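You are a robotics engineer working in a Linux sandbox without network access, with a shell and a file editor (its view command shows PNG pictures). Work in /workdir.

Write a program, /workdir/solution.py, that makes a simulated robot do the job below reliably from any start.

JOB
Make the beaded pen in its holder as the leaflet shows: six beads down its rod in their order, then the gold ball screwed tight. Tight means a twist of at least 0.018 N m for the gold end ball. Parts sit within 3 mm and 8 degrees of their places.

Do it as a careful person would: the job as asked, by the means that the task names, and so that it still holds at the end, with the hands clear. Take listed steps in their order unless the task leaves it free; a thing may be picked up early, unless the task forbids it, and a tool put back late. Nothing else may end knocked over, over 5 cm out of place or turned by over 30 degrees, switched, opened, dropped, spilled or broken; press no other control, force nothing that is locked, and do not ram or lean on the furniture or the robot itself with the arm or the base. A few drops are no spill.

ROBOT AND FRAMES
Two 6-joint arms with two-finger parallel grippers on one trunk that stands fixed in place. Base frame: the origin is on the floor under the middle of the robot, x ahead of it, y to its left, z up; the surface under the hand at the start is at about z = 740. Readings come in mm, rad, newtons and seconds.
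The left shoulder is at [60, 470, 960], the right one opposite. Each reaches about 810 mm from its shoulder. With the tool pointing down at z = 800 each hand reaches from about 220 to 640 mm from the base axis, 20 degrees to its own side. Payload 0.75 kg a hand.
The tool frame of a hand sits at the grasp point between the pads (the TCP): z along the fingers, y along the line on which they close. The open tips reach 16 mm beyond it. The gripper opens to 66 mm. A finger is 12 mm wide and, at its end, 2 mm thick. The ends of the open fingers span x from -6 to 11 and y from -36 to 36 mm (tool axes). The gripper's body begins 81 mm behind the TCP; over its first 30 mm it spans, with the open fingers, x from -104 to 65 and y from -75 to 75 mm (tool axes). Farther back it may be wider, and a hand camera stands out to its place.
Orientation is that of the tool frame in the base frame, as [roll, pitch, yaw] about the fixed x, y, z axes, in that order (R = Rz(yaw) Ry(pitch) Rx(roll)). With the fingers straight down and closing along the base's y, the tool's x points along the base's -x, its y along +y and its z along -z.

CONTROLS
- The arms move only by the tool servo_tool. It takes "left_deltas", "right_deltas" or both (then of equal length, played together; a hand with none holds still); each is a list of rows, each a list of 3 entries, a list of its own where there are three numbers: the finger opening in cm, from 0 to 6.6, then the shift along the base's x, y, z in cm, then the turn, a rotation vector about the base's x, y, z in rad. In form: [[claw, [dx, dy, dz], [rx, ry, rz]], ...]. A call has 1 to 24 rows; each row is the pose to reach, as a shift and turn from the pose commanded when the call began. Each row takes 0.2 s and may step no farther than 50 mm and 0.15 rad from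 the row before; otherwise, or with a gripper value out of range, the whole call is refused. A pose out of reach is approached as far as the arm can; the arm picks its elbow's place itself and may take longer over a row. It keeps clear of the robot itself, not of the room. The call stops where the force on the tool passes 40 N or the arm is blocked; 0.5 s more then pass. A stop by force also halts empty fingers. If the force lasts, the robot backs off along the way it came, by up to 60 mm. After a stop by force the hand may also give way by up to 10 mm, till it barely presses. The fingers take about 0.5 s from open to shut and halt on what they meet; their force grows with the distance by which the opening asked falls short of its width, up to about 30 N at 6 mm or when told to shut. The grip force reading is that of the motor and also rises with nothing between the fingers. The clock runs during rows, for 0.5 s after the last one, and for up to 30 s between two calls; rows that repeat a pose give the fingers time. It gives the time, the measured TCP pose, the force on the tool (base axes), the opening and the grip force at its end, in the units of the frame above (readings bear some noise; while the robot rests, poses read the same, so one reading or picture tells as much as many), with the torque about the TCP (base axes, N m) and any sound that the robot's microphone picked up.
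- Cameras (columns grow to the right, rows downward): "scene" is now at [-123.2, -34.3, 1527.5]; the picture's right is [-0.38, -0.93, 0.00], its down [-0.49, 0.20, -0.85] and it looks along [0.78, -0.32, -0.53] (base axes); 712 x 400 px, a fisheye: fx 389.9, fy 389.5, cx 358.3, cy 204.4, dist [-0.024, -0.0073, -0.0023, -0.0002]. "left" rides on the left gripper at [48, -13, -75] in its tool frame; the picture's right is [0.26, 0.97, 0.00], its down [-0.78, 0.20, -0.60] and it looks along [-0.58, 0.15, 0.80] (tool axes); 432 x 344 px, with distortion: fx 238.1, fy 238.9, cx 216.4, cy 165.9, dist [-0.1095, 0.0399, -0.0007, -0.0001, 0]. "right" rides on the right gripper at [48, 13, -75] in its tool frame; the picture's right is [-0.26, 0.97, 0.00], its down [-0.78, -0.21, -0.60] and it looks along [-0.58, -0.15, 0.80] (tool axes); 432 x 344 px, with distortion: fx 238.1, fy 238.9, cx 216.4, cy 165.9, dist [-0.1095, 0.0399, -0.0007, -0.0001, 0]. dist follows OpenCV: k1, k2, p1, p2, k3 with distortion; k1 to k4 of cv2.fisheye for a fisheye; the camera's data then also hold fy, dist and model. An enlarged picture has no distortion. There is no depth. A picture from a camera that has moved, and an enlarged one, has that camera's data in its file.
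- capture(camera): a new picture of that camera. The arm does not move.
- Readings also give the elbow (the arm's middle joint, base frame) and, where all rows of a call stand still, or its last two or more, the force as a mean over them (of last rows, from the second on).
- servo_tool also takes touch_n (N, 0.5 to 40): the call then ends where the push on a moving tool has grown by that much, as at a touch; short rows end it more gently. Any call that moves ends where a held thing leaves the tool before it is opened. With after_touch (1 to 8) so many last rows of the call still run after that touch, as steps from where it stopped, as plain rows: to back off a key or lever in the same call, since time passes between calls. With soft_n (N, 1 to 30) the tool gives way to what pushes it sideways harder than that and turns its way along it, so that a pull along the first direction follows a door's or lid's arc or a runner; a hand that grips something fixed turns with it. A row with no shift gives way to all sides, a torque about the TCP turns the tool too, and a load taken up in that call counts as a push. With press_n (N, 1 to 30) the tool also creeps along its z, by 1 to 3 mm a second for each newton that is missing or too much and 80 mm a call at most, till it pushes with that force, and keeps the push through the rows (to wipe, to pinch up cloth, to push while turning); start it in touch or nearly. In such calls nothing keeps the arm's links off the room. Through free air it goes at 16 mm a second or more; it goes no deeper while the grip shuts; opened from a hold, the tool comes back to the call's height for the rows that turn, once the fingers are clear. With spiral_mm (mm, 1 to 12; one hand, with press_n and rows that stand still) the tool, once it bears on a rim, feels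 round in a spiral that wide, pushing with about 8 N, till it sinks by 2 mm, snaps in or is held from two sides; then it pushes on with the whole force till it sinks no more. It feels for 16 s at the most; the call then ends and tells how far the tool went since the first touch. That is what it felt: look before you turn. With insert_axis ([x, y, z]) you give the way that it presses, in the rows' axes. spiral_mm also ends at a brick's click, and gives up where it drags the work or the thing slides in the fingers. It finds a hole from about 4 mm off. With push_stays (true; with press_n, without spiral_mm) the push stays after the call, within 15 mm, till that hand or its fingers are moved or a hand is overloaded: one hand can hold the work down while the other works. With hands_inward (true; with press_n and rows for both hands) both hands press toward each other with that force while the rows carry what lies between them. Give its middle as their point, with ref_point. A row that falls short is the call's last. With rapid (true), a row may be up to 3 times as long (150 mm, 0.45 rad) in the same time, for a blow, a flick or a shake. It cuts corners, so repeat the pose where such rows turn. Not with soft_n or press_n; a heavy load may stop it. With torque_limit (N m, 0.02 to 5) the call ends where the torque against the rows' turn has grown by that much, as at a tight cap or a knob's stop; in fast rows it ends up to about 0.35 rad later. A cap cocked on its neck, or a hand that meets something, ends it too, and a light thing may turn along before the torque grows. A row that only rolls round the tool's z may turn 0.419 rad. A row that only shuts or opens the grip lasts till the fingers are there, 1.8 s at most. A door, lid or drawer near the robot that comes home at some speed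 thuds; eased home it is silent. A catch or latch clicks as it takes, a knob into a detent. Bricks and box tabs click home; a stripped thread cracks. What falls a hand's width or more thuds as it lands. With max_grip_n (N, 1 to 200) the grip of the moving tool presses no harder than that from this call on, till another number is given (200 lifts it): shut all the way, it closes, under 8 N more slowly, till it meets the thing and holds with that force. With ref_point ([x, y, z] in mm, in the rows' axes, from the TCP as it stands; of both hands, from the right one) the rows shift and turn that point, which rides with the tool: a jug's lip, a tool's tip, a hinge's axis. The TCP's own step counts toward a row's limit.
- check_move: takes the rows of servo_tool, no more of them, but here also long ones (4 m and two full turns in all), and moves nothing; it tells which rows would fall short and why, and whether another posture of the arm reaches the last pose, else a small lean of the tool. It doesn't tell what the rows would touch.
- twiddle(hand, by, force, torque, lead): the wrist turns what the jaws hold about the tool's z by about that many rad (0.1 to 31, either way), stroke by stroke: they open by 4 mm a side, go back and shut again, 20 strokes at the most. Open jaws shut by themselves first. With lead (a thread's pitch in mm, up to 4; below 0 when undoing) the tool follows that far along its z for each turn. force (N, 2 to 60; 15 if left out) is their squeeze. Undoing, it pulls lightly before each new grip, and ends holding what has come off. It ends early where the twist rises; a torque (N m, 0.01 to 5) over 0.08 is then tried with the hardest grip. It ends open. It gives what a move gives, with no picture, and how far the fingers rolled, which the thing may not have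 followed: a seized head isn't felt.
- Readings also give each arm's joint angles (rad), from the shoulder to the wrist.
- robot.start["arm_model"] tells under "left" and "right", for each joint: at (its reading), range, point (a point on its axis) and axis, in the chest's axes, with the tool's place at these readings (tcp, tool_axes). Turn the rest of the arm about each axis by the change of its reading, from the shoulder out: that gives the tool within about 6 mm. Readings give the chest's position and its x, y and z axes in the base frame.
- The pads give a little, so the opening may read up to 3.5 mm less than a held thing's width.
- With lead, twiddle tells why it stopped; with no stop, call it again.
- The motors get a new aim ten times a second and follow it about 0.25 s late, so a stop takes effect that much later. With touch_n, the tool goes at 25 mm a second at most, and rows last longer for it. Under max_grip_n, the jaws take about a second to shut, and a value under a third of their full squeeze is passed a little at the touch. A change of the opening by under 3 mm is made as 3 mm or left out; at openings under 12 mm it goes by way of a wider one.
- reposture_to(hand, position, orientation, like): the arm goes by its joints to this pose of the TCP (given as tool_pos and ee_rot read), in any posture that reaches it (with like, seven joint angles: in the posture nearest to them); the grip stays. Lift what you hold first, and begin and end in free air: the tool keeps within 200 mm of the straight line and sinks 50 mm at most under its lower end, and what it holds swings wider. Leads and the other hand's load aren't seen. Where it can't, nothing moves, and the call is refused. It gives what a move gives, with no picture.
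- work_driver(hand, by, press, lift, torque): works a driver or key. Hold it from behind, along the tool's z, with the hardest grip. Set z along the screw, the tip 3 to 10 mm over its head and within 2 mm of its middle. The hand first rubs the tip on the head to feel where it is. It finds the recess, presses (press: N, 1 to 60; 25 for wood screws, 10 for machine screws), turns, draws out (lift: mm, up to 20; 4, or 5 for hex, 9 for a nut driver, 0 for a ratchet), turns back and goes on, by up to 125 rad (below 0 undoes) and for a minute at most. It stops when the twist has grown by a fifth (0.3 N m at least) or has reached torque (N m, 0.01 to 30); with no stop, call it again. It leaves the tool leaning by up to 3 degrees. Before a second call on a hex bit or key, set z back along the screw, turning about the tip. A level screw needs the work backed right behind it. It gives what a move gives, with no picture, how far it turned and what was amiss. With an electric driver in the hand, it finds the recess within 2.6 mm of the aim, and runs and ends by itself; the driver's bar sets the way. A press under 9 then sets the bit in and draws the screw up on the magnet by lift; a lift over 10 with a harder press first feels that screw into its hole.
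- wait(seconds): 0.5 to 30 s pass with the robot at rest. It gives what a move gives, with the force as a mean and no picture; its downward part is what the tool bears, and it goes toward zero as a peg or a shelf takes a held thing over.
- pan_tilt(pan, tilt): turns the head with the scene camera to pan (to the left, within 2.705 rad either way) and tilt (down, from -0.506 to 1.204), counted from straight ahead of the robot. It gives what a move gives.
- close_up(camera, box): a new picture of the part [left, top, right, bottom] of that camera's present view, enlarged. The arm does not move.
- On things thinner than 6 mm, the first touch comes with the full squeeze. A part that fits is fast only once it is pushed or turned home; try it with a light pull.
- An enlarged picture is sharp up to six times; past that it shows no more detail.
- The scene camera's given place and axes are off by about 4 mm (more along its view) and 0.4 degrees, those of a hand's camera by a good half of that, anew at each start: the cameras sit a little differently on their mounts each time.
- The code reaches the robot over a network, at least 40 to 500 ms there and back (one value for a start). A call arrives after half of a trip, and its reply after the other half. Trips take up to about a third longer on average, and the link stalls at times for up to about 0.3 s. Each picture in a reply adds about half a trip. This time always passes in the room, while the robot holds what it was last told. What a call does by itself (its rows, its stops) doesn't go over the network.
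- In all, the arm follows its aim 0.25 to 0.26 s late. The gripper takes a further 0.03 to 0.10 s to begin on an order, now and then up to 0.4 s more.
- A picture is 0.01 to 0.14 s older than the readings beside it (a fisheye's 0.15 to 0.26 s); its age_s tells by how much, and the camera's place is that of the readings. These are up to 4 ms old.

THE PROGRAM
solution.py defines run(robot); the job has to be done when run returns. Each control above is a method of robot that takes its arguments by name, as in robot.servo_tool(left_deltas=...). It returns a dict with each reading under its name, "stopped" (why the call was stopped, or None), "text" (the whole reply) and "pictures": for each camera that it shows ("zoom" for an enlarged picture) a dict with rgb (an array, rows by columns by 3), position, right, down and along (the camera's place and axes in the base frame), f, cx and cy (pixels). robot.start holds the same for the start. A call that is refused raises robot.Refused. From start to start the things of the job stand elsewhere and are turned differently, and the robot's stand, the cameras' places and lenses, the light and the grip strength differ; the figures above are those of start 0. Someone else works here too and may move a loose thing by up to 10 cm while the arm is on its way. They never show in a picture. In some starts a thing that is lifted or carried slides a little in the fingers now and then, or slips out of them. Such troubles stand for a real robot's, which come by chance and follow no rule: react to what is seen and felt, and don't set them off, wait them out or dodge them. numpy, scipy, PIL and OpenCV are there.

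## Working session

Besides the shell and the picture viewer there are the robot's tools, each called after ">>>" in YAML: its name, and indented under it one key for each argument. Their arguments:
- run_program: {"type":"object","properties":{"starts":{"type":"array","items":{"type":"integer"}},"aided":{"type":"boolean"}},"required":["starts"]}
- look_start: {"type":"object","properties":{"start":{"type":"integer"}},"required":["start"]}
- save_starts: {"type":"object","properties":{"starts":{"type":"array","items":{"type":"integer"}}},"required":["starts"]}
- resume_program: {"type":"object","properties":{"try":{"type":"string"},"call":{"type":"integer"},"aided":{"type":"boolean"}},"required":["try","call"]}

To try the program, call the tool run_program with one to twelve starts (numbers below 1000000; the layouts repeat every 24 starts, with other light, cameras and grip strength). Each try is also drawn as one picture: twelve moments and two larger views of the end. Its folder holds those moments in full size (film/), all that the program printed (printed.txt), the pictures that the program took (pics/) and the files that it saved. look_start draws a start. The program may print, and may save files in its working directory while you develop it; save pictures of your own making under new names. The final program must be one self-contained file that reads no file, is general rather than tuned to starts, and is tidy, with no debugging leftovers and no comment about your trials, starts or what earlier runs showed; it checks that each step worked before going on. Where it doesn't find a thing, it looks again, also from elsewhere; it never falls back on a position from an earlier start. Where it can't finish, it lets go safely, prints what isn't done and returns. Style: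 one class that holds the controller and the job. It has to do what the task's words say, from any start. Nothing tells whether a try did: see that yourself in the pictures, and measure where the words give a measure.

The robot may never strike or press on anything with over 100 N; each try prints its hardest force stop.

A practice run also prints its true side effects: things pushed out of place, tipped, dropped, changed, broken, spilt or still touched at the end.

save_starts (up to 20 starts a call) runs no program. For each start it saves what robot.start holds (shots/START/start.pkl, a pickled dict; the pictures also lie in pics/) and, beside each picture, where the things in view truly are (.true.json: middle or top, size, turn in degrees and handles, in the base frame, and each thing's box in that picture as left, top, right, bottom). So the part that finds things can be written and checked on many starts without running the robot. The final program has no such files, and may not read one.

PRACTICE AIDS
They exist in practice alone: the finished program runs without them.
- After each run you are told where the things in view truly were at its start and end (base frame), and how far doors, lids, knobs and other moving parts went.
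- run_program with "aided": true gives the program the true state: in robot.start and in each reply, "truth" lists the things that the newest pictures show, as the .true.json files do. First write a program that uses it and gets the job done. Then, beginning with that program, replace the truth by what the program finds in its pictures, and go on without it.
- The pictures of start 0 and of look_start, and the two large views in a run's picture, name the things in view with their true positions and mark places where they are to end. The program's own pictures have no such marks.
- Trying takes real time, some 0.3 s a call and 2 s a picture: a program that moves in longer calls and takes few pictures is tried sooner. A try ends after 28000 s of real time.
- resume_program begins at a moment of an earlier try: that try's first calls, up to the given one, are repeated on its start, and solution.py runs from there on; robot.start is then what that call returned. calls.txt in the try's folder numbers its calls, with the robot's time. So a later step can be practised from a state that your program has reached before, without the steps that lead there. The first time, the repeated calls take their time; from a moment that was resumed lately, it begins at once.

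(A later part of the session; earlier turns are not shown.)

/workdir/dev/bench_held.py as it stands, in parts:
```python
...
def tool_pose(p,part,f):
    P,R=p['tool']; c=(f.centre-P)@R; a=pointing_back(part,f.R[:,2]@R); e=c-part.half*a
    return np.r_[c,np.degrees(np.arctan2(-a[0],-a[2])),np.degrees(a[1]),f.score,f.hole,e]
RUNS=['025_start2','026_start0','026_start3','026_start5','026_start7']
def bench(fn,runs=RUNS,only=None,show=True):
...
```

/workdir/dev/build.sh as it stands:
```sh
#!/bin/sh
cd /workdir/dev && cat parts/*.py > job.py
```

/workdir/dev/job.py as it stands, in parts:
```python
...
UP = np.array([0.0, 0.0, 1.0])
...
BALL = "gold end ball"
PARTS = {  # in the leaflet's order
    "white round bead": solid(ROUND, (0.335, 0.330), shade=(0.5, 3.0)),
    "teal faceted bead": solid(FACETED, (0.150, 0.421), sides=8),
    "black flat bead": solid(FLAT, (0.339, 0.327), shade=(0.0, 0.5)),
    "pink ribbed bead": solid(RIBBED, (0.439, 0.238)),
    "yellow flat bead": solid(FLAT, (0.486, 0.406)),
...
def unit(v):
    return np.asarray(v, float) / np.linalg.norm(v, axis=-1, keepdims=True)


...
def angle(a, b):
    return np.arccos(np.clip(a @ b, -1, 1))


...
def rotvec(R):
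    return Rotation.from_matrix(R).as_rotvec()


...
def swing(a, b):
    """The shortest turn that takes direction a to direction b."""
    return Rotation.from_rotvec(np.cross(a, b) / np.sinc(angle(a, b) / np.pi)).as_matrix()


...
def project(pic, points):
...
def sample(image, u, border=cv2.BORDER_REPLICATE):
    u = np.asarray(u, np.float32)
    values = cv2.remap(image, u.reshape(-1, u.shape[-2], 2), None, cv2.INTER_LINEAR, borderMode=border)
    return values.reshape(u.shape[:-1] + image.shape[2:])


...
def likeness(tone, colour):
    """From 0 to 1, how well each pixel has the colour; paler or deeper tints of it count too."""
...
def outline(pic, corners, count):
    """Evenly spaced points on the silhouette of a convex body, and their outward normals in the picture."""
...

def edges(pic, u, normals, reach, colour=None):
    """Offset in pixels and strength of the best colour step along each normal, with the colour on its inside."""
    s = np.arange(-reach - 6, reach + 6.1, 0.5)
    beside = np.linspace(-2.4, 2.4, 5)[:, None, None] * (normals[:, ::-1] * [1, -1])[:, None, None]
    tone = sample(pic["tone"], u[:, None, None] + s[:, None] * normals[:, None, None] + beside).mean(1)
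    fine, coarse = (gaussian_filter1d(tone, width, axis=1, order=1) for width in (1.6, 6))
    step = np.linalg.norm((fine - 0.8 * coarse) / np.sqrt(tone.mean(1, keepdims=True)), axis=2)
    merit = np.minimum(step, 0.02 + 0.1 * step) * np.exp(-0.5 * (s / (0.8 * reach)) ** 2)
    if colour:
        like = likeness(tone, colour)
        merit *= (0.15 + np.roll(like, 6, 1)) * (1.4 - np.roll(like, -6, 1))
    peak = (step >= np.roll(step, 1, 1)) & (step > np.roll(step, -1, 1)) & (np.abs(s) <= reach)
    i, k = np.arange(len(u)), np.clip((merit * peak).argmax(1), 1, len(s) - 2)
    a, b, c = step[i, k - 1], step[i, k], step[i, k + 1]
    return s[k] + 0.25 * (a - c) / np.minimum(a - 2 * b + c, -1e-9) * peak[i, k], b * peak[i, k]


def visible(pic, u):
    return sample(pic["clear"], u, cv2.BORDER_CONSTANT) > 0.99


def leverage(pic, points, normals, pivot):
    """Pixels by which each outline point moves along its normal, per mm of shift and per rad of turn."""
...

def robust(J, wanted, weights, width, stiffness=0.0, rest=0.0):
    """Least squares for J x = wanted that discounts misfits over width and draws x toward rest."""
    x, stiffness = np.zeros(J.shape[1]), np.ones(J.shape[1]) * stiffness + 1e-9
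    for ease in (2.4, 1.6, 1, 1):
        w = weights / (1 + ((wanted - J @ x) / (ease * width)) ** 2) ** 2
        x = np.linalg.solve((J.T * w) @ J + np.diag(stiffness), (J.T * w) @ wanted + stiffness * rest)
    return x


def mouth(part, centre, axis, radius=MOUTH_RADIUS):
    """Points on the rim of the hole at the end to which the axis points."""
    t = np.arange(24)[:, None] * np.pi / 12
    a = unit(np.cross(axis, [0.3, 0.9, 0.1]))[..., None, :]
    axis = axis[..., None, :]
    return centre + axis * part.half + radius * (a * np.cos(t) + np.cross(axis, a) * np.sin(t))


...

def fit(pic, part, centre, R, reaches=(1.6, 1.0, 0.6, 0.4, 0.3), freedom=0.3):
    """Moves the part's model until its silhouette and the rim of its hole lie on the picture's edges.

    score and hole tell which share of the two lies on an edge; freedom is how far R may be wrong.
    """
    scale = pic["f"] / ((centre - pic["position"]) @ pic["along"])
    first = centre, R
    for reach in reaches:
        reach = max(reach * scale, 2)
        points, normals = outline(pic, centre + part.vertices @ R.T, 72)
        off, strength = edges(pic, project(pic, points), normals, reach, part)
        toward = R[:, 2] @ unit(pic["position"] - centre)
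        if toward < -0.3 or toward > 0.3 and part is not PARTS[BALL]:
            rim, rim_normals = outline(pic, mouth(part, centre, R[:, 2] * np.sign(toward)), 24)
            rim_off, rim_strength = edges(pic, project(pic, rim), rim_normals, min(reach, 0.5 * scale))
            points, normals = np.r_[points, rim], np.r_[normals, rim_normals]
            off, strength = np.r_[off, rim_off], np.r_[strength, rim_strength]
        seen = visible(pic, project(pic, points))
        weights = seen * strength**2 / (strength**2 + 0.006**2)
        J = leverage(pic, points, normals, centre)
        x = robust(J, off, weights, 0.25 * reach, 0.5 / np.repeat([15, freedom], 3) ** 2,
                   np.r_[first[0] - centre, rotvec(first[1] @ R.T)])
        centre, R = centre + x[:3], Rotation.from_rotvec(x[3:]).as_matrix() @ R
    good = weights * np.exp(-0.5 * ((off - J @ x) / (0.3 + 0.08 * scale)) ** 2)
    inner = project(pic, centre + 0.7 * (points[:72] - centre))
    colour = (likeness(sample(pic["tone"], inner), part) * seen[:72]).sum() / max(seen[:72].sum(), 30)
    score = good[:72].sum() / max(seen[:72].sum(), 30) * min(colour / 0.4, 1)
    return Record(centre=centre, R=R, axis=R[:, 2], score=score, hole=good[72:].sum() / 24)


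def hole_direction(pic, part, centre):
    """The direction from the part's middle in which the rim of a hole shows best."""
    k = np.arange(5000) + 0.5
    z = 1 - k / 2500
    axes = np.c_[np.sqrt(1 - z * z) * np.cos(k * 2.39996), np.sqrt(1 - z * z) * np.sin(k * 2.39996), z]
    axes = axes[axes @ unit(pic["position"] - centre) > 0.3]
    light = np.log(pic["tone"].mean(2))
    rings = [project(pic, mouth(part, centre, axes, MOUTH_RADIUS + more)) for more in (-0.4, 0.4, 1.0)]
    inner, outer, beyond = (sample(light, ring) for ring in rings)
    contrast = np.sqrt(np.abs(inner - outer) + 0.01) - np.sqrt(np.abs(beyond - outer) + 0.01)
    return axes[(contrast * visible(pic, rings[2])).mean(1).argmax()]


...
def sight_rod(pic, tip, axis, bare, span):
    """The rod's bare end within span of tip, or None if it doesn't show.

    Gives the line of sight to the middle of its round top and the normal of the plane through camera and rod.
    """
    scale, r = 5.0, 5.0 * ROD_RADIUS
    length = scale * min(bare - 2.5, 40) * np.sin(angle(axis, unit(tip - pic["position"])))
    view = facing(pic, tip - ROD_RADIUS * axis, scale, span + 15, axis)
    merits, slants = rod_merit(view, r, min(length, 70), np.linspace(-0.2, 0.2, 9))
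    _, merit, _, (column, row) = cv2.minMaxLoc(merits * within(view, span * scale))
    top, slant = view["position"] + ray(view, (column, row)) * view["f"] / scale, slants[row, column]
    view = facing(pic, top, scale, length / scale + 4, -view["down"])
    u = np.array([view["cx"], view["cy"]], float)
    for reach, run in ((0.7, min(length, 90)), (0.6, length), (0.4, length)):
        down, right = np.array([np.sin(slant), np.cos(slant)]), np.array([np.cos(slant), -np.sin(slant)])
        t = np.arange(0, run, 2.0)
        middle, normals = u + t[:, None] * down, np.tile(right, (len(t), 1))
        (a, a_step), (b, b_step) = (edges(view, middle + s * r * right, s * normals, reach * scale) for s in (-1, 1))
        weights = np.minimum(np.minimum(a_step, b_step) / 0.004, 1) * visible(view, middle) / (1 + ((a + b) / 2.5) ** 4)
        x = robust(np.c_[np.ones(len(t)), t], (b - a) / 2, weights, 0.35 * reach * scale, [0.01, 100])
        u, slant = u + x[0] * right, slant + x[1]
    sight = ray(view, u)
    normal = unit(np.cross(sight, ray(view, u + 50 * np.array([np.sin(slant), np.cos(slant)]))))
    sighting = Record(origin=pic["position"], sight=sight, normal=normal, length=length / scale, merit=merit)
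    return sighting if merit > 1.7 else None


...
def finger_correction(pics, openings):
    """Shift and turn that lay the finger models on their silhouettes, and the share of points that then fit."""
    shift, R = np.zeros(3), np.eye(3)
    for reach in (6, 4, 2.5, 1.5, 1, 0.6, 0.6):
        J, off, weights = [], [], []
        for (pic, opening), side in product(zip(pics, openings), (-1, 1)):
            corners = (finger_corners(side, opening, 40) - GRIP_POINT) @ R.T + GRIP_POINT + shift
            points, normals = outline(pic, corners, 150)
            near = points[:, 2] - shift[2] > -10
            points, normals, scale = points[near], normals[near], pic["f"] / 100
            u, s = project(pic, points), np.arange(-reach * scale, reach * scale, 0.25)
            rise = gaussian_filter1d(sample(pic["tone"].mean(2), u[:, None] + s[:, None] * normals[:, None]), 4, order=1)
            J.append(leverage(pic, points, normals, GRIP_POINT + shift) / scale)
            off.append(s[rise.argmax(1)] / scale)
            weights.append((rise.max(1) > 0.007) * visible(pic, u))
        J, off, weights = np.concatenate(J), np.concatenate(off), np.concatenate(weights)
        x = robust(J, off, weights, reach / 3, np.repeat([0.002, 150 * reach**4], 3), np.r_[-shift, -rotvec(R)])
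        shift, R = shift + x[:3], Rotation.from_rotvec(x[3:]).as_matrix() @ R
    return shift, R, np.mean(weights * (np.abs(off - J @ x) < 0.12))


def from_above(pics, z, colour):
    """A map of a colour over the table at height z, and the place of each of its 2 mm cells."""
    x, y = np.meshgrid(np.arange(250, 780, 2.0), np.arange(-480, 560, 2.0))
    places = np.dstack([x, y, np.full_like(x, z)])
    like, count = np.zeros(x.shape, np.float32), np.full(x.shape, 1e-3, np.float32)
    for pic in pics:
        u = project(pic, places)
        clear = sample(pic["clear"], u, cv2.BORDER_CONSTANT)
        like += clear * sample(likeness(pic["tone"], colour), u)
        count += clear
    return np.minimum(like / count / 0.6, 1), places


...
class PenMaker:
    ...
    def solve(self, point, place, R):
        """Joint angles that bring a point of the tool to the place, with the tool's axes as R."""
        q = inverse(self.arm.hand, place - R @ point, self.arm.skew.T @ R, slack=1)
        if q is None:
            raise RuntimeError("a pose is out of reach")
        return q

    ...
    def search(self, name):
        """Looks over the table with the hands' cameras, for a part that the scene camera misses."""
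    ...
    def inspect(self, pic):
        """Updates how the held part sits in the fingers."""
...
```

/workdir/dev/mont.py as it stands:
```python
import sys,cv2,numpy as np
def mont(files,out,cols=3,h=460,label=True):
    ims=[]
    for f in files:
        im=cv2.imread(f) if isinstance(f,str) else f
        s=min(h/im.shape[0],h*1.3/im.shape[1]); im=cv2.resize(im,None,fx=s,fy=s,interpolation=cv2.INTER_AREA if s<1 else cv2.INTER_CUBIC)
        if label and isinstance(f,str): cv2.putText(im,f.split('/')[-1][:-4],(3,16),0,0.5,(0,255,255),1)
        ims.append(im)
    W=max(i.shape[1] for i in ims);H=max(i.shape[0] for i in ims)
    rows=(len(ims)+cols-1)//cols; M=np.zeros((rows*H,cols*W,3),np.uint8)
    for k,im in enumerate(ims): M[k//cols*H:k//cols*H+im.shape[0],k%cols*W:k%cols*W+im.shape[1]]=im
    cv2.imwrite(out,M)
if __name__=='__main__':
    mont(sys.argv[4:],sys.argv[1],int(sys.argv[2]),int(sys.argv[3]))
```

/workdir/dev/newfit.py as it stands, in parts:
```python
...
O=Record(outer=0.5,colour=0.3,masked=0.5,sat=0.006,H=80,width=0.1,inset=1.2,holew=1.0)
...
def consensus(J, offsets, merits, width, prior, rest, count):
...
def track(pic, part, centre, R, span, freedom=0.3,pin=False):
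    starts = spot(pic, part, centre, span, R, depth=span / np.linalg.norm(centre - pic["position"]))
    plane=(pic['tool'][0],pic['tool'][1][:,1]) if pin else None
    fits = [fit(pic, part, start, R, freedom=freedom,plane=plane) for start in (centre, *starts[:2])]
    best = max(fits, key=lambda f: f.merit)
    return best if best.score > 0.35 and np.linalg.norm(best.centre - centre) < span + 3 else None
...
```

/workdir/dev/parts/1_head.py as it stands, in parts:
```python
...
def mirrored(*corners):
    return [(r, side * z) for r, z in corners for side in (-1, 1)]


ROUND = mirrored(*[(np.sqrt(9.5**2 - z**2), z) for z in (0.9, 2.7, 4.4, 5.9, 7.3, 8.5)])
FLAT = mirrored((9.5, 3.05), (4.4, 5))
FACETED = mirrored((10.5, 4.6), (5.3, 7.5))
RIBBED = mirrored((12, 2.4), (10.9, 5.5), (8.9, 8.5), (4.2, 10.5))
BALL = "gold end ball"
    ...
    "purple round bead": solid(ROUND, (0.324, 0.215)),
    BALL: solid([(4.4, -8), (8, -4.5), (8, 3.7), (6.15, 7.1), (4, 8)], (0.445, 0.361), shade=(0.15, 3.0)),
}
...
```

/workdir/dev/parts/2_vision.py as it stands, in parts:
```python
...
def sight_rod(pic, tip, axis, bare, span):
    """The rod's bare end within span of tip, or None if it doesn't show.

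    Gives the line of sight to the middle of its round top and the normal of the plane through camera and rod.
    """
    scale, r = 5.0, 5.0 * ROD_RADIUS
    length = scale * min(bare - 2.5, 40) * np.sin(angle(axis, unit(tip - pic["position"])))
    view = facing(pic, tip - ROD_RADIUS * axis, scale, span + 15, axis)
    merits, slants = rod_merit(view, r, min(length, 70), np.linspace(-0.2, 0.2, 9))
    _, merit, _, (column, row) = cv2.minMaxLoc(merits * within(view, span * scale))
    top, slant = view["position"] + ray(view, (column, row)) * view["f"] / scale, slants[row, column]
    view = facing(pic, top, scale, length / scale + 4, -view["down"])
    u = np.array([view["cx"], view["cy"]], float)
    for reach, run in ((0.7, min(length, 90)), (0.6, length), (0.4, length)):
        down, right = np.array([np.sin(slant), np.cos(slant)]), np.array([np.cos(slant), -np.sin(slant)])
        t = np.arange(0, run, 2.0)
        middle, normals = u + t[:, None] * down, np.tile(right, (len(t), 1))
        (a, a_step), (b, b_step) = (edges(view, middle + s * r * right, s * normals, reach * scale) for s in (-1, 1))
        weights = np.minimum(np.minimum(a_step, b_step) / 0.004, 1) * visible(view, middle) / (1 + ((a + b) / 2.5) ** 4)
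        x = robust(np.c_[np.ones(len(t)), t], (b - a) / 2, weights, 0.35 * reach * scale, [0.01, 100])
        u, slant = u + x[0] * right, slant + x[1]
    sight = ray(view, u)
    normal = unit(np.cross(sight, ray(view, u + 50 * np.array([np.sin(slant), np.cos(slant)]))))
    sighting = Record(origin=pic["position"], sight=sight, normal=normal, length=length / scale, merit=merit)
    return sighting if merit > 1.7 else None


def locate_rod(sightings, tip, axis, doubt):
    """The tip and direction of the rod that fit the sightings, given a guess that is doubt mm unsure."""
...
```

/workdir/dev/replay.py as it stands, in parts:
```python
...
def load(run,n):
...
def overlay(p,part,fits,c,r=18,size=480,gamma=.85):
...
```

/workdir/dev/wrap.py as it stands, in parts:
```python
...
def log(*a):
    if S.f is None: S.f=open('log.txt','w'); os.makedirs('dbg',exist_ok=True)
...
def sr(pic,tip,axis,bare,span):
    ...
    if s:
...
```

```bash
cd /workdir; python3 - <<'EOF'
p='dev/parts/1_head.py'; s=open(p).read()
s=s.replace("FLAT = mirrored((9.5, 3.05), (4.4, 5))","FLAT = mirrored((9.45, 3), (6.85, 5))")
s=s.replace("FACETED = mirrored((10.5, 4.6), (5.3, 7.5))","FACETED = mirrored((10.5, 4.5), (6.45, 7.5))")
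s=s.replace("RIBBED = mirrored((12, 2.4), (10.9, 5.5), (8.9, 8.5), (4.2, 10.5))","RIBBED = mirrored((12.05, 2.4), (11.1, 5.5), (9.05, 8.5), (6.6, 10.5))")
s=s.replace("[(4.4, -8), (8, -4.5), (8, 3.7), (6.15, 7.1), (4, 8)]","[(4.4, -8), (7.95, -4.55), (7.95, 3.45), (6.05, 6.9), (3.5, 8)]")
open(p,'w').write(s)
EOF
sh dev/build.sh; sed -i 's/plane=(pic\[.tool.\]\[0\],pic\[.tool.\]\[1\]\[:,1\]) if pin else None/n=pic["tool"][1][:,1]; plane=(pic["tool"][0]-0.17*n*np.sign((pic["position"]-pic["tool"][0])@n),n) if pin else None/' dev/newfit.py
cat > /tmp/a.py <<'EOF'
import sys; sys.path.insert(0,'/workdir/dev')
from newfit import *
from bench_held import bench
O.outer=0; O.pin=600
if sys.argv[1]=='0':
    print('old'); bench(job.track)
    print('new'); bench(track)
else:
    print('pin'); bench(lambda *a,**k:track(*a,pin=True,**k))
    O.masked=1; print('pin, no mask'); bench(lambda *a,**k:track(*a,pin=True,**k))
EOF
python3 /tmp/a.py 0 > /tmp/o0 & python3 /tmp/a.py 1 >/tmp/o1; wait; cat /tmp/o0 /tmp/o1
```

```text
old
whit n=16 entry dev mean 0.19 max 1.80 | lean dev 0.4 max 5.7 | y(to cam) -0.07+-0.12 | sc 0.88 min 0.78 hole 0.74 min 0.00  bad: 7#13
teal n=25 entry dev mean 0.41 max 2.65 | lean dev 0.9 max 4.1 | y(to cam) -0.31+-0.23 | sc 0.87 min 0.59 hole 0.73 min 0.51  bad: 2#22 2#26 2#44
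blac n=19 entry dev mean 0.13 max 0.48 | lean dev 0.4 max 2.9 | y(to cam) -0.06+-0.04 | sc 0.96 min 0.90 hole 0.79 min 0.64  bad: 
pink n=27 entry dev mean 0.52 max 3.15 | lean dev 1.7 max 7.4 | y(to cam) -0.04+-0.08 | sc 0.85 min 0.59 hole 0.68 min 0.00  bad: 0#41 0#44 0#46 0#55
yell n=15 entry dev mean 0.16 max 0.73 | lean dev 0.1 max 0.8 | y(to cam) -0.05+-0.04 | sc 0.94 min 0.85 hole 0.86 min 0.73  bad: 
purp n=13 entry dev mean 0.06 max 0.14 | lean dev 0.1 max 0.5 | y(to cam) -0.15+-0.02 | sc 0.97 min 0.89 hole 0.75 min 0.57  bad: 
gold n=24 entry dev mean 0.68 max 2.70 | lean dev 1.3 max 7.2 | y(to cam) -0.21+-0.16 | sc 0.85 min 0.64 hole 0.00 min 0.00  bad: 0#85 0#99 3#100 7#80 7#85
new
whit n=16 entry dev mean 0.09 max 0.17 | lean dev 0.1 max 0.3 | y(to cam) -0.15+-0.04 | sc 0.85 min 0.74 hole 0.72 min 0.00  bad: 
teal n=25 entry dev mean 0.06 max 0.17 | lean dev 0.1 max 0.9 | y(to cam) -0.14+-0.02 | sc 0.94 min 0.75 hole 0.71 min 0.48  bad: 
blac n=19 entry dev mean 0.14 max 0.56 | lean dev 0.4 max 2.9 | y(to cam) -0.12+-0.07 | sc 0.93 min 0.84 hole 0.75 min 0.60  bad: 
pink n=27 entry dev mean 0.35 max 2.90 | lean dev 2.2 max 15.0 | y(to cam) -0.05+-0.02 | sc 0.82 min 0.57 hole 0.60 min 0.00  bad: 0#48 0#53
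yell n=15 entry dev mean 0.12 max 0.50 | lean dev 0.2 max 0.5 | y(to cam) -0.11+-0.06 | sc 0.90 min 0.72 hole 0.82 min 0.69  bad: 
purp n=13 entry dev mean 0.08 max 0.18 | lean dev 0.1 max 0.5 | y(to cam) -0.19+-0.03 | sc 0.94 min 0.81 hole 0.72 min 0.55  bad: 
gold n=24 entry dev mean 0.32 max 1.49 | lean dev 0.9 max 2.7 | y(to cam) -0.18+-0.06 | sc 0.84 min 0.64 hole 0.00 min 0.00  bad: 0#85
pin
whit n=16 entry dev mean 0.07 max 0.15 | lean dev 0.1 max 0.4 | y(to cam) -0.16+-0.01 | sc 0.84 min 0.70 hole 0.72 min 0.00  bad: 
teal n=25 entry dev mean 0.05 max 0.16 | lean dev 0.1 max 0.9 | y(to cam) -0.16+-0.01 | sc 0.94 min 0.75 hole 0.71 min 0.48  bad: 
blac n=19 entry dev mean 0.10 max 0.45 | lean dev 0.4 max 2.8 | y(to cam) -0.16+-0.01 | sc 0.92 min 0.82 hole 0.74 min 0.57  bad: 
pink n=27 entry dev mean 0.30 max 1.55 | lean dev 1.9 max 7.4 | y(to cam) -0.13+-0.01 | sc 0.78 min 0.53 hole 0.58 min 0.00  bad: 0#48 0#53
yell n=15 entry dev mean 0.07 max 0.25 | lean dev 0.2 max 0.6 | y(to cam) -0.16+-0.01 | sc 0.88 min 0.72 hole 0.80 min 0.65  bad: 
purp n=13 entry dev mean 0.07 max 0.16 | lean dev 0.1 max 0.5 | y(to cam) -0.18+-0.01 | sc 0.94 min 0.80 hole 0.73 min 0.55  bad: 
gold n=24 entry dev mean 0.27 max 1.82 | lean dev 0.9 max 2.5 | y(to cam) -0.17+-0.02 | sc 0.84 min 0.67 hole 0.00 min 0.00  bad: 0#85
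pin, no mask
whit n=16 entry dev mean 0.07 max 0.15 | lean dev 0.1 max 0.4 | y(to cam) -0.17+-0.02 | sc 0.83 min 0.71 hole 0.72 min 0.00  bad: 
teal n=25 entry dev mean 0.05 max 0.17 | lean dev 0.1 max 0.9 | y(to cam) -0.16+-0.01 | sc 0.94 min 0.73 hole 0.71 min 0.46  bad: 
blac n=19 entry dev mean 0.10 max 0.47 | lean dev 0.4 max 2.9 | y(to cam) -0.16+-0.02 | sc 0.92 min 0.82 hole 0.73 min 0.56  bad: 
pink n=27 entry dev mean 0.31 max 2.06 | lean dev 2.0 max 9.2 | y(to cam) -0.14+-0.02 | sc 0.77 min 0.50 hole 0.58 min 0.00  bad: 0#50 0#53
yell n=15 entry dev mean 0.06 max 0.16 | lean dev 0.2 max 0.7 | y(to cam) -0.16+-0.01 | sc 0.88 min 0.66 hole 0.80 min 0.63  bad: 
purp n=13 entry dev mean 0.07 max 0.13 | lean dev 0.1 max 0.5 | y(to cam) -0.18+-0.02 | sc 0.94 min 0.81 hole 0.72 min 0.55  bad: 
gold n=24 entry dev mean 0.17 max 0.37 | lean dev 0.9 max 2.3 | y(to cam) -0.17+-0.02 | sc 0.83 min 0.65 hole 0.00 min 0.00  bad: 
```

```bash
cd /workdir; cp dev/job.py dev/job_old.py; python3 - <<'EOF'
p='dev/parts/2_vision.py'; s=open(p).read()
a=s.index('def edges('); b=s.index('def visible(')
s=s[:a]+'''def edges(pic, u, normals, reach, colour=None):
    """Offsets in pixels and merits of the three best colour steps along each normal, with the colour on its inside."""
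    s = np.arange(-reach - 14, reach + 14, 0.5)
    beside = np.linspace(-2.4, 2.4, 5)[:, None, None] * (normals[:, ::-1] * [1, -1])[:, None, None]
    tone = sample(pic["tone"], u[:, None, None] + s[:, None] * normals[:, None, None] + beside).mean(1)
    fine, coarse = (gaussian_filter1d(2 * np.sqrt(tone), width, axis=1, order=1) for width in (1.6, 6))
    step = np.maximum(((fine - 0.8 * coarse) * fine).sum(2), 0) / (np.linalg.norm(fine, axis=2) + 1e-9)
    peak = (step >= np.roll(step, 1, 1)) & (step > np.roll(step, -1, 1)) & (np.abs(s) <= reach)
    merit = peak * step**2 / (step**2 + 0.006**2)
    if colour:
        like = likeness(tone, colour)
        merit *= (0.7 + 0.3 * np.roll(like, 16, 1)) * (1 - 0.3 * np.roll(like, -6, 1))
    i, k = np.arange(len(u))[:, None], np.clip(np.argsort(-merit, 1)[:, :3], 1, len(s) - 2)
    a, b, c = step[i, k - 1], step[i, k], step[i, k + 1]
    return s[k] + 0.25 * (a - c) / np.minimum(a - 2 * b + c, -1e-9) * peak[i, k], merit[i, k]


'''+s[b:]
a=s.index('def robust('); b=s.index('def mouth(')
s=s[:a]+'''def consensus(J, offsets, merits, width, stiffness, rest, draws=1):
    """The x, drawn toward rest, for which most rows of J x come within width of one of their offsets.

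    It is sought from x = 0 and from random draws of the offsets. Also gives the merit that each row attains.
    """
    weights = merits * (np.random.default_rng(0).random((draws, *merits.shape)) < 0.15)
    weights[0] = merits * np.exp(-0.5 * (offsets / (3 * width)) ** 2)
    for ease in (2.5, 1.6, 1.2, 1, 1):
        A = (J.T * weights.sum(2)[:, None]) @ J + np.diag(stiffness)
        x = np.linalg.solve(A, ((weights * offsets).sum(2) @ J + stiffness * rest)[..., None])[..., 0]
        weights = merits * np.exp(-0.5 * ((offsets - (x @ J.T)[..., None]) / (ease * width)) ** 2)
    best = (weights.max(2).sum(1) - 0.5 * (x - rest) ** 2 @ stiffness / width**2).argmax()
    return x[best], weights[best].max(1)


'''+s[b:]
a=s.index('def fit('); b=s.index('def hole_direction(')
s=s[:a]+'''def fit(pic, part, centre, R, freedom=0.3):
    """Moves the part's model until its silhouette and the rim of its hole lie on the picture's edges.

    score and hole tell which share of the two lies on an edge; freedom is how far R may be wrong.
    """
    scale = pic["f"] / ((centre - pic["position"]) @ pic["along"])
    first = centre, R
    for reach, draws in ((1.6, 60), (1.0, 60), (0.4, 1)):
        points, normals = outline(pic, centre + part.vertices @ R.T, 72)
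        steps = edges(pic, project(pic, points), normals, max(reach * scale, 2), part)
        toward = R[:, 2] @ unit(pic["position"] - centre)
        if toward < -0.3 or toward > 0.3 and part is not PARTS[BALL]:
            rim, rim_normals = outline(pic, mouth(part, centre, R[:, 2] * np.sign(toward)), 24)
            steps = np.concatenate([steps, edges(pic, project(pic, rim), rim_normals, max(reach * scale / 2, 2))], 1)
            points, normals = np.r_[points, rim], np.r_[normals, rim_normals]
        x, good = consensus(leverage(pic, points, normals, centre), *steps, 0.2 + 0.05 * (1 + reach) * scale,
                            0.5 / np.repeat([15, freedom], 3) ** 2, np.r_[first[0] - centre, rotvec(first[1] @ R.T)], draws)
        centre, R = centre + x[:3], Rotation.from_rotvec(x[3:]).as_matrix() @ R
    seen = visible(pic, project(pic, points[:72]))
    seen = seen / max(seen.sum(), 30)
    colour = likeness(sample(pic["tone"], project(pic, centre + 0.7 * (points[:72] - centre))), part) @ seen
    score = (0.7 * good[:72] @ seen + 0.3 * good[:72].mean()) * min(colour / 0.4, 1)
    return Record(centre=centre, R=R, axis=R[:, 2], score=score, hole=good[72:].sum() / 24)


'''+s[b:]
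a=s.index('        middle, normals = u + t[:, None] * down'); b=s.index('        u, slant = u + x[0] * right')
s=s[:a]+'''        side, t = np.repeat([-1.0, 1.0], len(t))[:, None], np.tile(t, 2)[:, None]
        points = u + t * down + side * r * right
        offsets, merits = edges(view, points, side * right, reach * scale)
        x, _ = consensus(np.c_[side, side * t, side**2], offsets, merits * visible(view, points)[:, None], 0.2 * reach * scale,
                         np.array([0.05, 200, 20]), np.zeros(3))
'''+s[b:]
a=s.index('        J, off, weights = np.concatenate(J)'); b=s.index('def from_above(')
s=s[:a]+'''        x, good = consensus(np.concatenate(J), np.concatenate(off)[:, None], np.concatenate(weights)[:, None], reach / 4,
                            np.repeat([0.002, 150 * reach**4], 3), np.r_[-shift, -rotvec(R)])
        shift, R = shift + x[:3], Rotation.from_rotvec(x[3:]).as_matrix() @ R
    return shift, R, good.mean()


'''+s[b:]
open(p,'w').write(s)
EOF
sh dev/build.sh; cat > dev/bench_all.py <<'EOF'
"""old against new on every kept picture"""
import sys,re,time; sys.path.insert(0,'/workdir/dev')
from replay import *
import job_old as old
from bench_held import RUNS
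def run(kinds,runs=RUNS):
  T=[0,0]; rows=[]
  for run in runs:
    for f in sorted(glob.glob(f'/workdir/runs/{run}/dbg/*.pkl')):
        n=int(f[-7:-4]); kind=pickle.load(open(f,'rb'))[0]
        if kind not in kinds: continue
        kind,p,a=load(run,n)
        if 'tool' not in p: continue
        r=[]
        for i,m in enumerate((old,job)):
            t=time.time()
            if kind=='rod': r.append(m.sight_rod(p,*a))
            else: r.append(getattr(m,{'recog':'recognise'}.get(kind,kind))(p,m.PARTS[a[0]],a[1],*a[2],**a[3]))
            T[i]+=time.time()-t
        o,w=r; tag=f'{run[-1]}#{n}'
        if (o is None)!=(w is None): print(tag,kind,'old',o is not None,'new',w is not None)
        elif o is None: pass
        elif kind=='rod':
            d=np.linalg.norm(o.sight-w.sight)*120; an=np.degrees(angle(o.normal,w.normal)); rows.append((d,an))
            if d>.25 or (an>.8 and o.length>12): print(tag,'rod',round(d,2),round(an,1),round(o.length))
        else:
            d=np.linalg.norm(o.centre-w.centre); an=np.degrees(angle(o.axis,w.axis)); an=min(an,180-an); rows.append((d,an,o.score,w.score,o.hole,w.hole))
            if d>2.5 or an>8 or w.score<.55: print(tag,kind,a[0][:4],f'{d:.1f} {an:.0f} sc {o.score:.2f}>{w.score:.2f} hole {o.hole:.2f}>{w.hole:.2f}')
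  print(kinds,len(rows),np.mean(rows,0),'time',np.array(T)/len(rows))
if __name__=='__main__': run(sys.argv[1].split(','))
EOF
(python3 dev/bench_held.py; python3 dev/bench_all.py rod) > /tmp/o0 2>&1 & (python3 dev/bench_all.py recog) >/tmp/o1 2>&1; wait; cat /tmp/o0 /tmp/o1; ls dev/t_*; 
```

```text
whit n=16 entry dev mean 0.08 max 0.14 | lean dev 0.1 max 0.5 | y(to cam) -0.17+-0.05 | sc 0.54 min 0.45 hole 0.72 min 0.00  bad: 
teal n=25 entry dev mean 0.11 max 1.23 | lean dev 0.2 max 2.9 | y(to cam) -0.15+-0.04 | sc 0.82 min 0.68 hole 0.71 min 0.49  bad: 3#26
blac n=19 entry dev mean 0.13 max 0.60 | lean dev 0.4 max 2.9 | y(to cam) -0.13+-0.08 | sc 0.81 min 0.71 hole 0.75 min 0.58  bad: 
pink n=27 entry dev mean 0.47 max 2.18 | lean dev 2.6 max 10.9 | y(to cam) -0.07+-0.04 | sc 0.73 min 0.47 hole 0.62 min 0.00  bad: 0#41 0#44 0#55
yell n=15 entry dev mean 0.09 max 0.27 | lean dev 0.2 max 0.4 | y(to cam) -0.11+-0.06 | sc 0.79 min 0.62 hole 0.82 min 0.66  bad: 
purp n=13 entry dev mean 0.08 max 0.17 | lean dev 0.1 max 0.6 | y(to cam) -0.20+-0.03 | sc 0.82 min 0.73 hole 0.72 min 0.55  bad: 
gold n=24 entry dev mean 0.27 max 1.72 | lean dev 0.9 max 2.4 | y(to cam) -0.19+-0.07 | sc 0.78 min 0.61 hole 0.00 min 0.00  bad: 0#85
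2#4 rod 0.15 1.8 26
2#11 rod 0.09 1.0 25
2#53 rod 0.07 0.8 28
0#19 rod 0.07 0.9 26
3#3 rod 0.12 1.2 32
3#19 rod 0.1 0.9 26
3#42 rod 0.14 1.6 25
5#21 rod 0.08 0.8 23
5#23 rod 0.06 0.9 27
5#66 rod 0.72 2.7 2
7#3 rod 0.06 0.9 26
7#4 rod 0.07 1.0 24
7#22 rod 0.15 1.6 29
7#31 rod 0.13 1.3 29
7#32 rod 0.05 0.8 27
7#88 rod 0.27 7.0 3
['rod'] 166 [0.04 0.61] time [0.23 0.23]
2#5 recog whit 0.0 0 sc 0.73>0.48 hole 0.80>0.77
3#12 recog whit 2.3 30 sc 0.66>0.55 hole 0.64>0.00
7#5 recog whit 0.0 1 sc 0.80>0.53 hole 0.62>0.49
['recog'] 46 [0.4  1.23 0.88 0.77 0.59 0.52] time [0.27 0.31]
dev/t_fing.py
dev/t_fit.py
dev/t_fit2.py
dev/t_prof.py
dev/t_rod.py
dev/t_survey.py
```

```bash
cd /workdir; python3 - <<'EOF'
p='dev/parts/2_vision.py'; s=open(p).read()
s=s.replace("merit *= (0.7 + 0.3 * np.roll(like, 16, 1)) * (1 - 0.3 * np.roll(like, -6, 1))","merit *= 0.82 + 0.18 * (np.roll(like, 16, 1) - np.roll(like, -6, 1))")
open(p,'w').write(s)
EOF
sh dev/build.sh; cat > /tmp/a.py <<'EOF'
import sys,re; sys.path.insert(0,'/workdir/dev')
from replay import *
import job_old as old
from bench_held import RUNS
res=[]
for run in RUNS:
    rods=[]; pair=None
    for l in open(f'/workdir/runs/{run}/log.txt'):
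        if '> find_rod' in l: rods=[]; pair=None
        m=re.search(r'rod #(\d+) merit',l)
        if m and pair:
            k,p,a=load(run,int(m[1])); out=[]
            if a[2]<20: continue
            ps=[load(run,n) for n in pair]
            for mod in (old,job):
                ss=[mod.sight_rod(q,*b) for _,q,b in ps]; f,ax,_=mod.locate_rod(ss,ps[0][2][0],UP,ps[0][2][3])
                if mod is old: level=swing(ax,UP)
                out.append(np.degrees(mod.sight_rod(p,*a).normal@(level@ax)))
            res.append(out)
        elif m: rods.append(int(m[1]))
        if '= find_rod' in l and len(rods)==2: pair=rods
res=np.array(res); print(len(res),np.abs(res).mean(0),res.std(0),np.abs(res).max(0))
EOF
python3 dev/bench_held.py > /tmp/o0 2>&1 & python3 /tmp/a.py >/tmp/o1 2>&1; wait; cat /tmp/o0 /tmp/o1
```

```text
whit n=16 entry dev mean 0.07 max 0.15 | lean dev 0.1 max 0.3 | y(to cam) -0.16+-0.05 | sc 0.64 min 0.54 hole 0.72 min 0.00  bad: 
teal n=25 entry dev mean 0.10 max 1.17 | lean dev 0.2 max 2.7 | y(to cam) -0.15+-0.04 | sc 0.86 min 0.71 hole 0.71 min 0.48  bad: 3#26
blac n=19 entry dev mean 0.14 max 0.69 | lean dev 0.4 max 3.0 | y(to cam) -0.13+-0.08 | sc 0.84 min 0.76 hole 0.75 min 0.60  bad: 
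pink n=27 entry dev mean 0.39 max 2.10 | lean dev 2.4 max 10.8 | y(to cam) -0.08+-0.04 | sc 0.75 min 0.52 hole 0.61 min 0.00  bad: 0#48 0#50
yell n=15 entry dev mean 0.08 max 0.20 | lean dev 0.2 max 0.5 | y(to cam) -0.12+-0.07 | sc 0.82 min 0.62 hole 0.82 min 0.67  bad: 
purp n=13 entry dev mean 0.08 max 0.14 | lean dev 0.1 max 0.5 | y(to cam) -0.20+-0.03 | sc 0.85 min 0.76 hole 0.72 min 0.55  bad: 
gold n=24 entry dev mean 0.24 max 1.16 | lean dev 0.8 max 2.9 | y(to cam) -0.19+-0.06 | sc 0.79 min 0.63 hole 0.00 min 0.00  bad: 0#85
43 [0.17 0.25] [0.21 0.32] [0.74 1.14]
```

```bash
cd /workdir; python3 - <<'EOF'
p='dev/parts/2_vision.py'; s=open(p).read()
a=s.index('        side, t = np.repeat([-1.0, 1.0]'); b=s.index('        u, slant = u + x[0] * right')
s=s[:a]+'''        middle, normals = u + t[:, None] * down, np.tile(right, (len(t), 1))
        a, a_merit = np.repeat(edges(view, middle - r * right, -normals, reach * scale), 3, axis=2)
        b, b_merit = np.tile(edges(view, middle + r * right, normals, reach * scale), 3)
        merits = np.sqrt(a_merit * b_merit) * visible(view, middle)[:, None] / (1 + ((a + b) / 2.5) ** 4)
        x, _ = consensus(np.c_[np.ones(len(t)), t], (b - a) / 2, merits, 0.25 * reach * scale, np.array([0.01, 100]), 0)
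'''+s[b:]
open(p,'w').write(s)
EOF
sh dev/build.sh; python3 /tmp/a.py; cat > /tmp/b.py <<'EOF'
import sys; sys.path.insert(0,'/workdir/dev')
from replay import *
from mont import mont
from bench_held import tool_pose
ims=[]
for run,n in (('026_start0',41),('026_start0',44),('026_start0',48),('026_start0',50),('026_start0',53),('026_start3',12),('026_start3',26),('026_start0',85)):
    kind,p,(name,centre,a,k)=load(run,n); part=PARTS[name]
    f=(track if kind=='track' else recognise)(p,part,centre,*a,**k); ims.append(overlay(p,part,[f],f.centre,15,380,.7)); print(n,tool_pose(p,part,f))
mont(ims,'/tmp/m.png',4,380)
EOF
python3 /tmp/b.py
```

```text
43 [0.17 0.42] [0.21 0.58] [0.74 1.81]
41 [ 4.35  0.08 10.02 51.19  0.27  0.79  0.   12.53  0.03 16.61]
44 [ 4.3   0.13 10.22 51.69 -0.77  0.78  0.   12.54  0.27 16.73]
48 [ 4.32  0.09 10.17 36.32 -1.95  0.52  0.4  10.53  0.45 18.63]
50 [ 4.28  0.13 10.26 40.75 -3.36  0.54  0.39 11.13  0.74 18.2 ]
53 [ 4.31  0.11 10.25 43.9   1.64  0.57  0.46 11.59 -0.19 17.81]
12 [ 3.95  0.15  9.87 56.85  0.64  0.66  0.   11.06  0.05 14.52]
26 [ 3.69  0.3  12.22 30.49 -0.4   0.75  0.63  7.5   0.35 18.69]
85 [ 3.45  0.36 12.18 31.14 -1.05  0.63  0.    7.59  0.51 19.03]
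```

View /tmp/m.png

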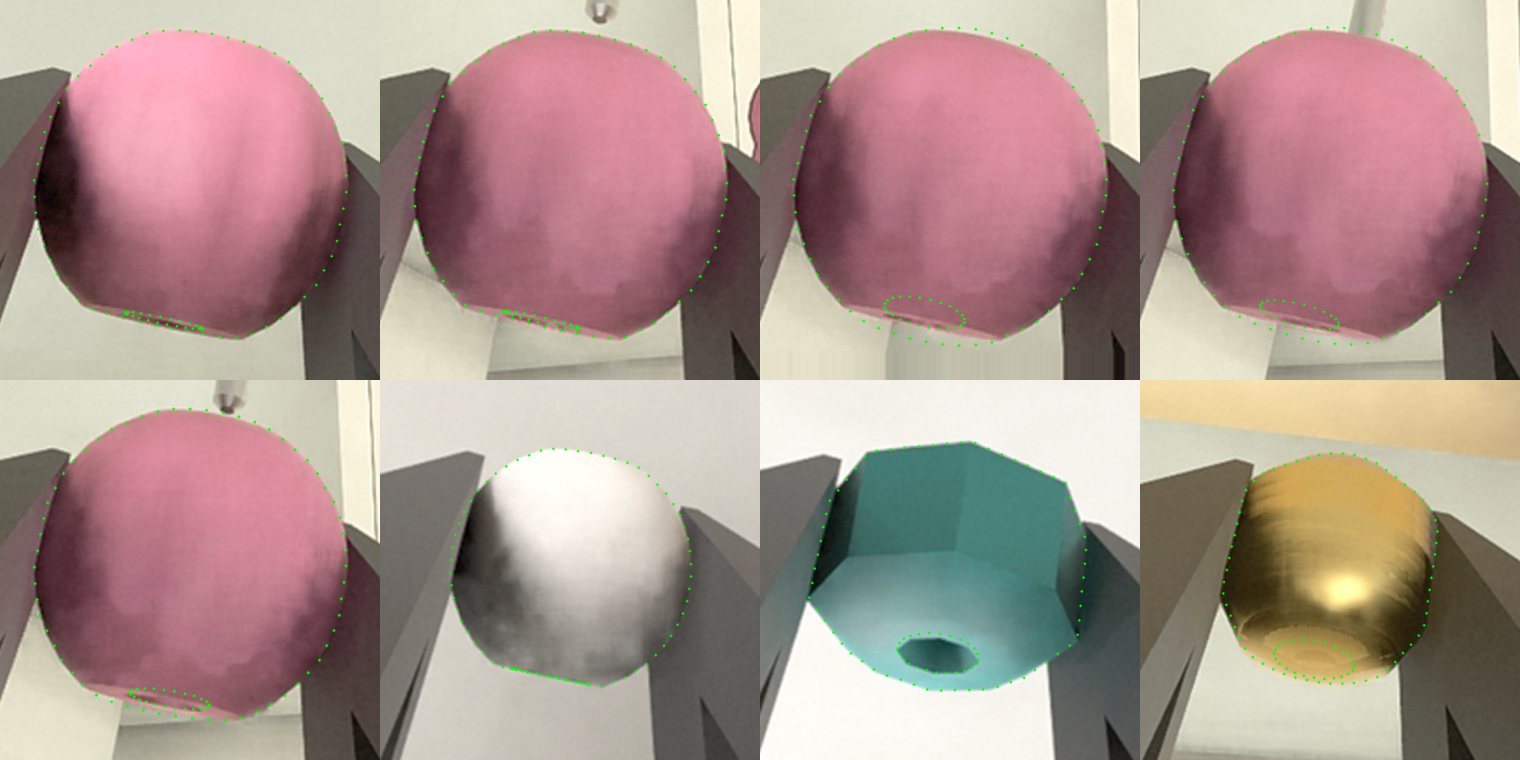

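```bash
cd /workdir; cat > dev/bench_rod.py <<'EOF'
import sys,re,inspect,os; sys.path.insert(0,'/workdir/dev')
from replay import *
import job_old as old
from bench_held import RUNS
def triples():
    T=[]
    for run in RUNS:
        rods=[]; pair=None
        for l in open(f'/workdir/runs/{run}/log.txt'):
            if '> find_rod' in l: rods=[]; pair=None
            m=re.search(r'rod #(\d+) merit',l)
            if m and pair:
                k,p,a=load(run,int(m[1]))
                if a[2]<20: continue
                ps=[load(run,n)[1:] for n in pair]
                f,ax,_=old.locate_rod([old.sight_rod(q,*b) for q,b in ps],ps[0][1][0],UP,ps[0][1][3])
                T.append((ps,(p,a),swing(ax,UP))); pair=None
            elif m: rods.append(int(m[1]))
            if '= find_rod' in l and len(rods)==2: pair=rods
    return T
T=triples()
cache={}; _rm=job.rod_merit
def rm(view,*a):
    k=(tuple(view['position']),tuple(view['along']),view['cx'])
    if k not in cache: cache[k]=_rm(view,*a)
    return cache[k]
job.rod_merit=rm
def test(tag,sr):
    res=[]
    for ps,(p,a),level in T:
        f,ax,_=job.locate_rod([sr(q,*b) for q,b in ps],ps[0][1][0],UP,ps[0][1][3]); res.append(np.degrees(sr(p,*a).normal@(level@ax)))
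    res=np.array(res); print(tag,len(res),np.array([np.abs(res).mean(),res.std(),np.abs(res).max()]))
src=inspect.getsource(job.sight_rod); esrc=inspect.getsource(job.edges)
def variant(tag,*subs):
    s=src+'\n'+esrc
    for a,b in subs:
        assert a in s,a; s=s.replace(a,b)
    g=dict(vars(job)); exec(s,g); test(tag,g['sight_rod'])
test('old',old.sight_rod)
A=("/ (1 + ((a + b) / 2.5) ** 4)","/ (1 + ((a + b) / 1.2) ** 2)")
B=("0.25 * reach * scale","0.4 * reach * scale")
C=("0.006**2","0.012**2")
D=("np.array([0.01, 100])","np.array([0.01, 10])")
E=("(0.6, length), (0.4, length))","(0.6, length), (0.4, length), (0.4, length))")
F=("np.sqrt(a_merit * b_merit)","(a_merit * b_merit)")
variant('base'); variant('A',A); variant('B',B); variant('C',C); variant('D',D); variant('E',E); variant('BE',B,E); variant('ABE',A,B,E);variant('BEF',B,E,F); variant('B6',("0.25 * reach * scale","0.6 * reach * scale"))
EOF
time python3 dev/bench_rod.py
```

```text
old 39 [0.17 0.21 0.74]
base 39 [0.43 0.59 1.81]
A 39 [0.54 0.73 2.32]
B 39 [0.56 0.74 2.58]
C 39 [0.2  0.29 0.84]
D 39 [0.43 0.59 1.82]
E 39 [0.41 0.59 1.94]
BE 39 [0.56 0.76 2.57]
ABE 39 [0.61 0.83 3.02]
BEF 39 [0.46 0.6  1.68]
B6 39 [0.65 0.81 2.69]
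real	1m46.876s
user	1m44.291s
sys	0m3.716s
```

```bash
cd /workdir; python3 - <<'EOF'
p='dev/bench_rod.py'; s=open(p).read()
s=s[:s.index("variant('base')")]+'''
G=("0.006**2","0.02**2"); H=("0.25 * reach * scale","0.15 * reach * scale")
I=("a, a_merit = np.repeat(edges(view, middle - r * right, -normals, reach * scale), 3, axis=2)","a, a_merit = np.array(edges(view, middle - r * right, -normals, reach * scale))[...,:1]")
K=("np.tile(edges(view, middle + r * right, normals, reach * scale), 3)","np.array(edges(view, middle + r * right, normals, reach * scale))[...,:1]")
variant('G',G); variant('CF',C,F); variant('H',H); variant('IK',I,K); variant('IKB',I,K,B); variant('IKH',I,K,H)
'''
open(p,'w').write(s)
EOF
cat > /tmp/b.py <<'EOF'
import sys,inspect; sys.path.insert(0,'/workdir/dev')
from replay import *
from bench_held import bench
src=inspect.getsource(job.edges)
for sat in ('0.012',):
    exec(src.replace('0.006**2',sat+'**2'),vars(job)); print(sat); bench(job.track)
EOF
python3 /tmp/b.py > /tmp/o0 & python3 dev/bench_rod.py; wait; cat /tmp/o0
```

```text
old 39 [0.17 0.21 0.74]
G 39 [0.13 0.19 0.74]
CF 39 [0.13 0.19 0.73]
H 39 [0.26 0.39 1.49]
IK 39 [0.09 0.12 0.58]
IKB 39 [0.1  0.15 0.64]
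IKH 39 [0.08 0.1  0.43]
0.012
whit n=16 entry dev mean 0.07 max 0.14 | lean dev 0.1 max 0.4 | y(to cam) -0.16+-0.05 | sc 0.60 min 0.47 hole 0.65 min 0.00  bad: 
teal n=25 entry dev mean 0.10 max 1.04 | lean dev 0.2 max 2.5 | y(to cam) -0.15+-0.03 | sc 0.85 min 0.69 hole 0.64 min 0.40  bad: 3#26
blac n=19 entry dev mean 0.14 max 0.71 | lean dev 0.4 max 3.1 | y(to cam) -0.13+-0.07 | sc 0.83 min 0.74 hole 0.68 min 0.50  bad: 
pink n=27 entry dev mean 0.28 max 2.59 | lean dev 1.9 max 13.3 | y(to cam) -0.08+-0.03 | sc 0.75 min 0.53 hole 0.52 min 0.00  bad: 0#53
yell n=15 entry dev mean 0.09 max 0.25 | lean dev 0.2 max 0.6 | y(to cam) -0.12+-0.06 | sc 0.80 min 0.59 hole 0.75 min 0.58  bad: 
purp n=13 entry dev mean 0.08 max 0.16 | lean dev 0.1 max 0.4 | y(to cam) -0.20+-0.03 | sc 0.84 min 0.75 hole 0.66 min 0.45  bad: 
gold n=24 entry dev mean 0.22 max 0.48 | lean dev 0.9 max 2.4 | y(to cam) -0.18+-0.05 | sc 0.76 min 0.57 hole 0.00 min 0.00  bad: 
```

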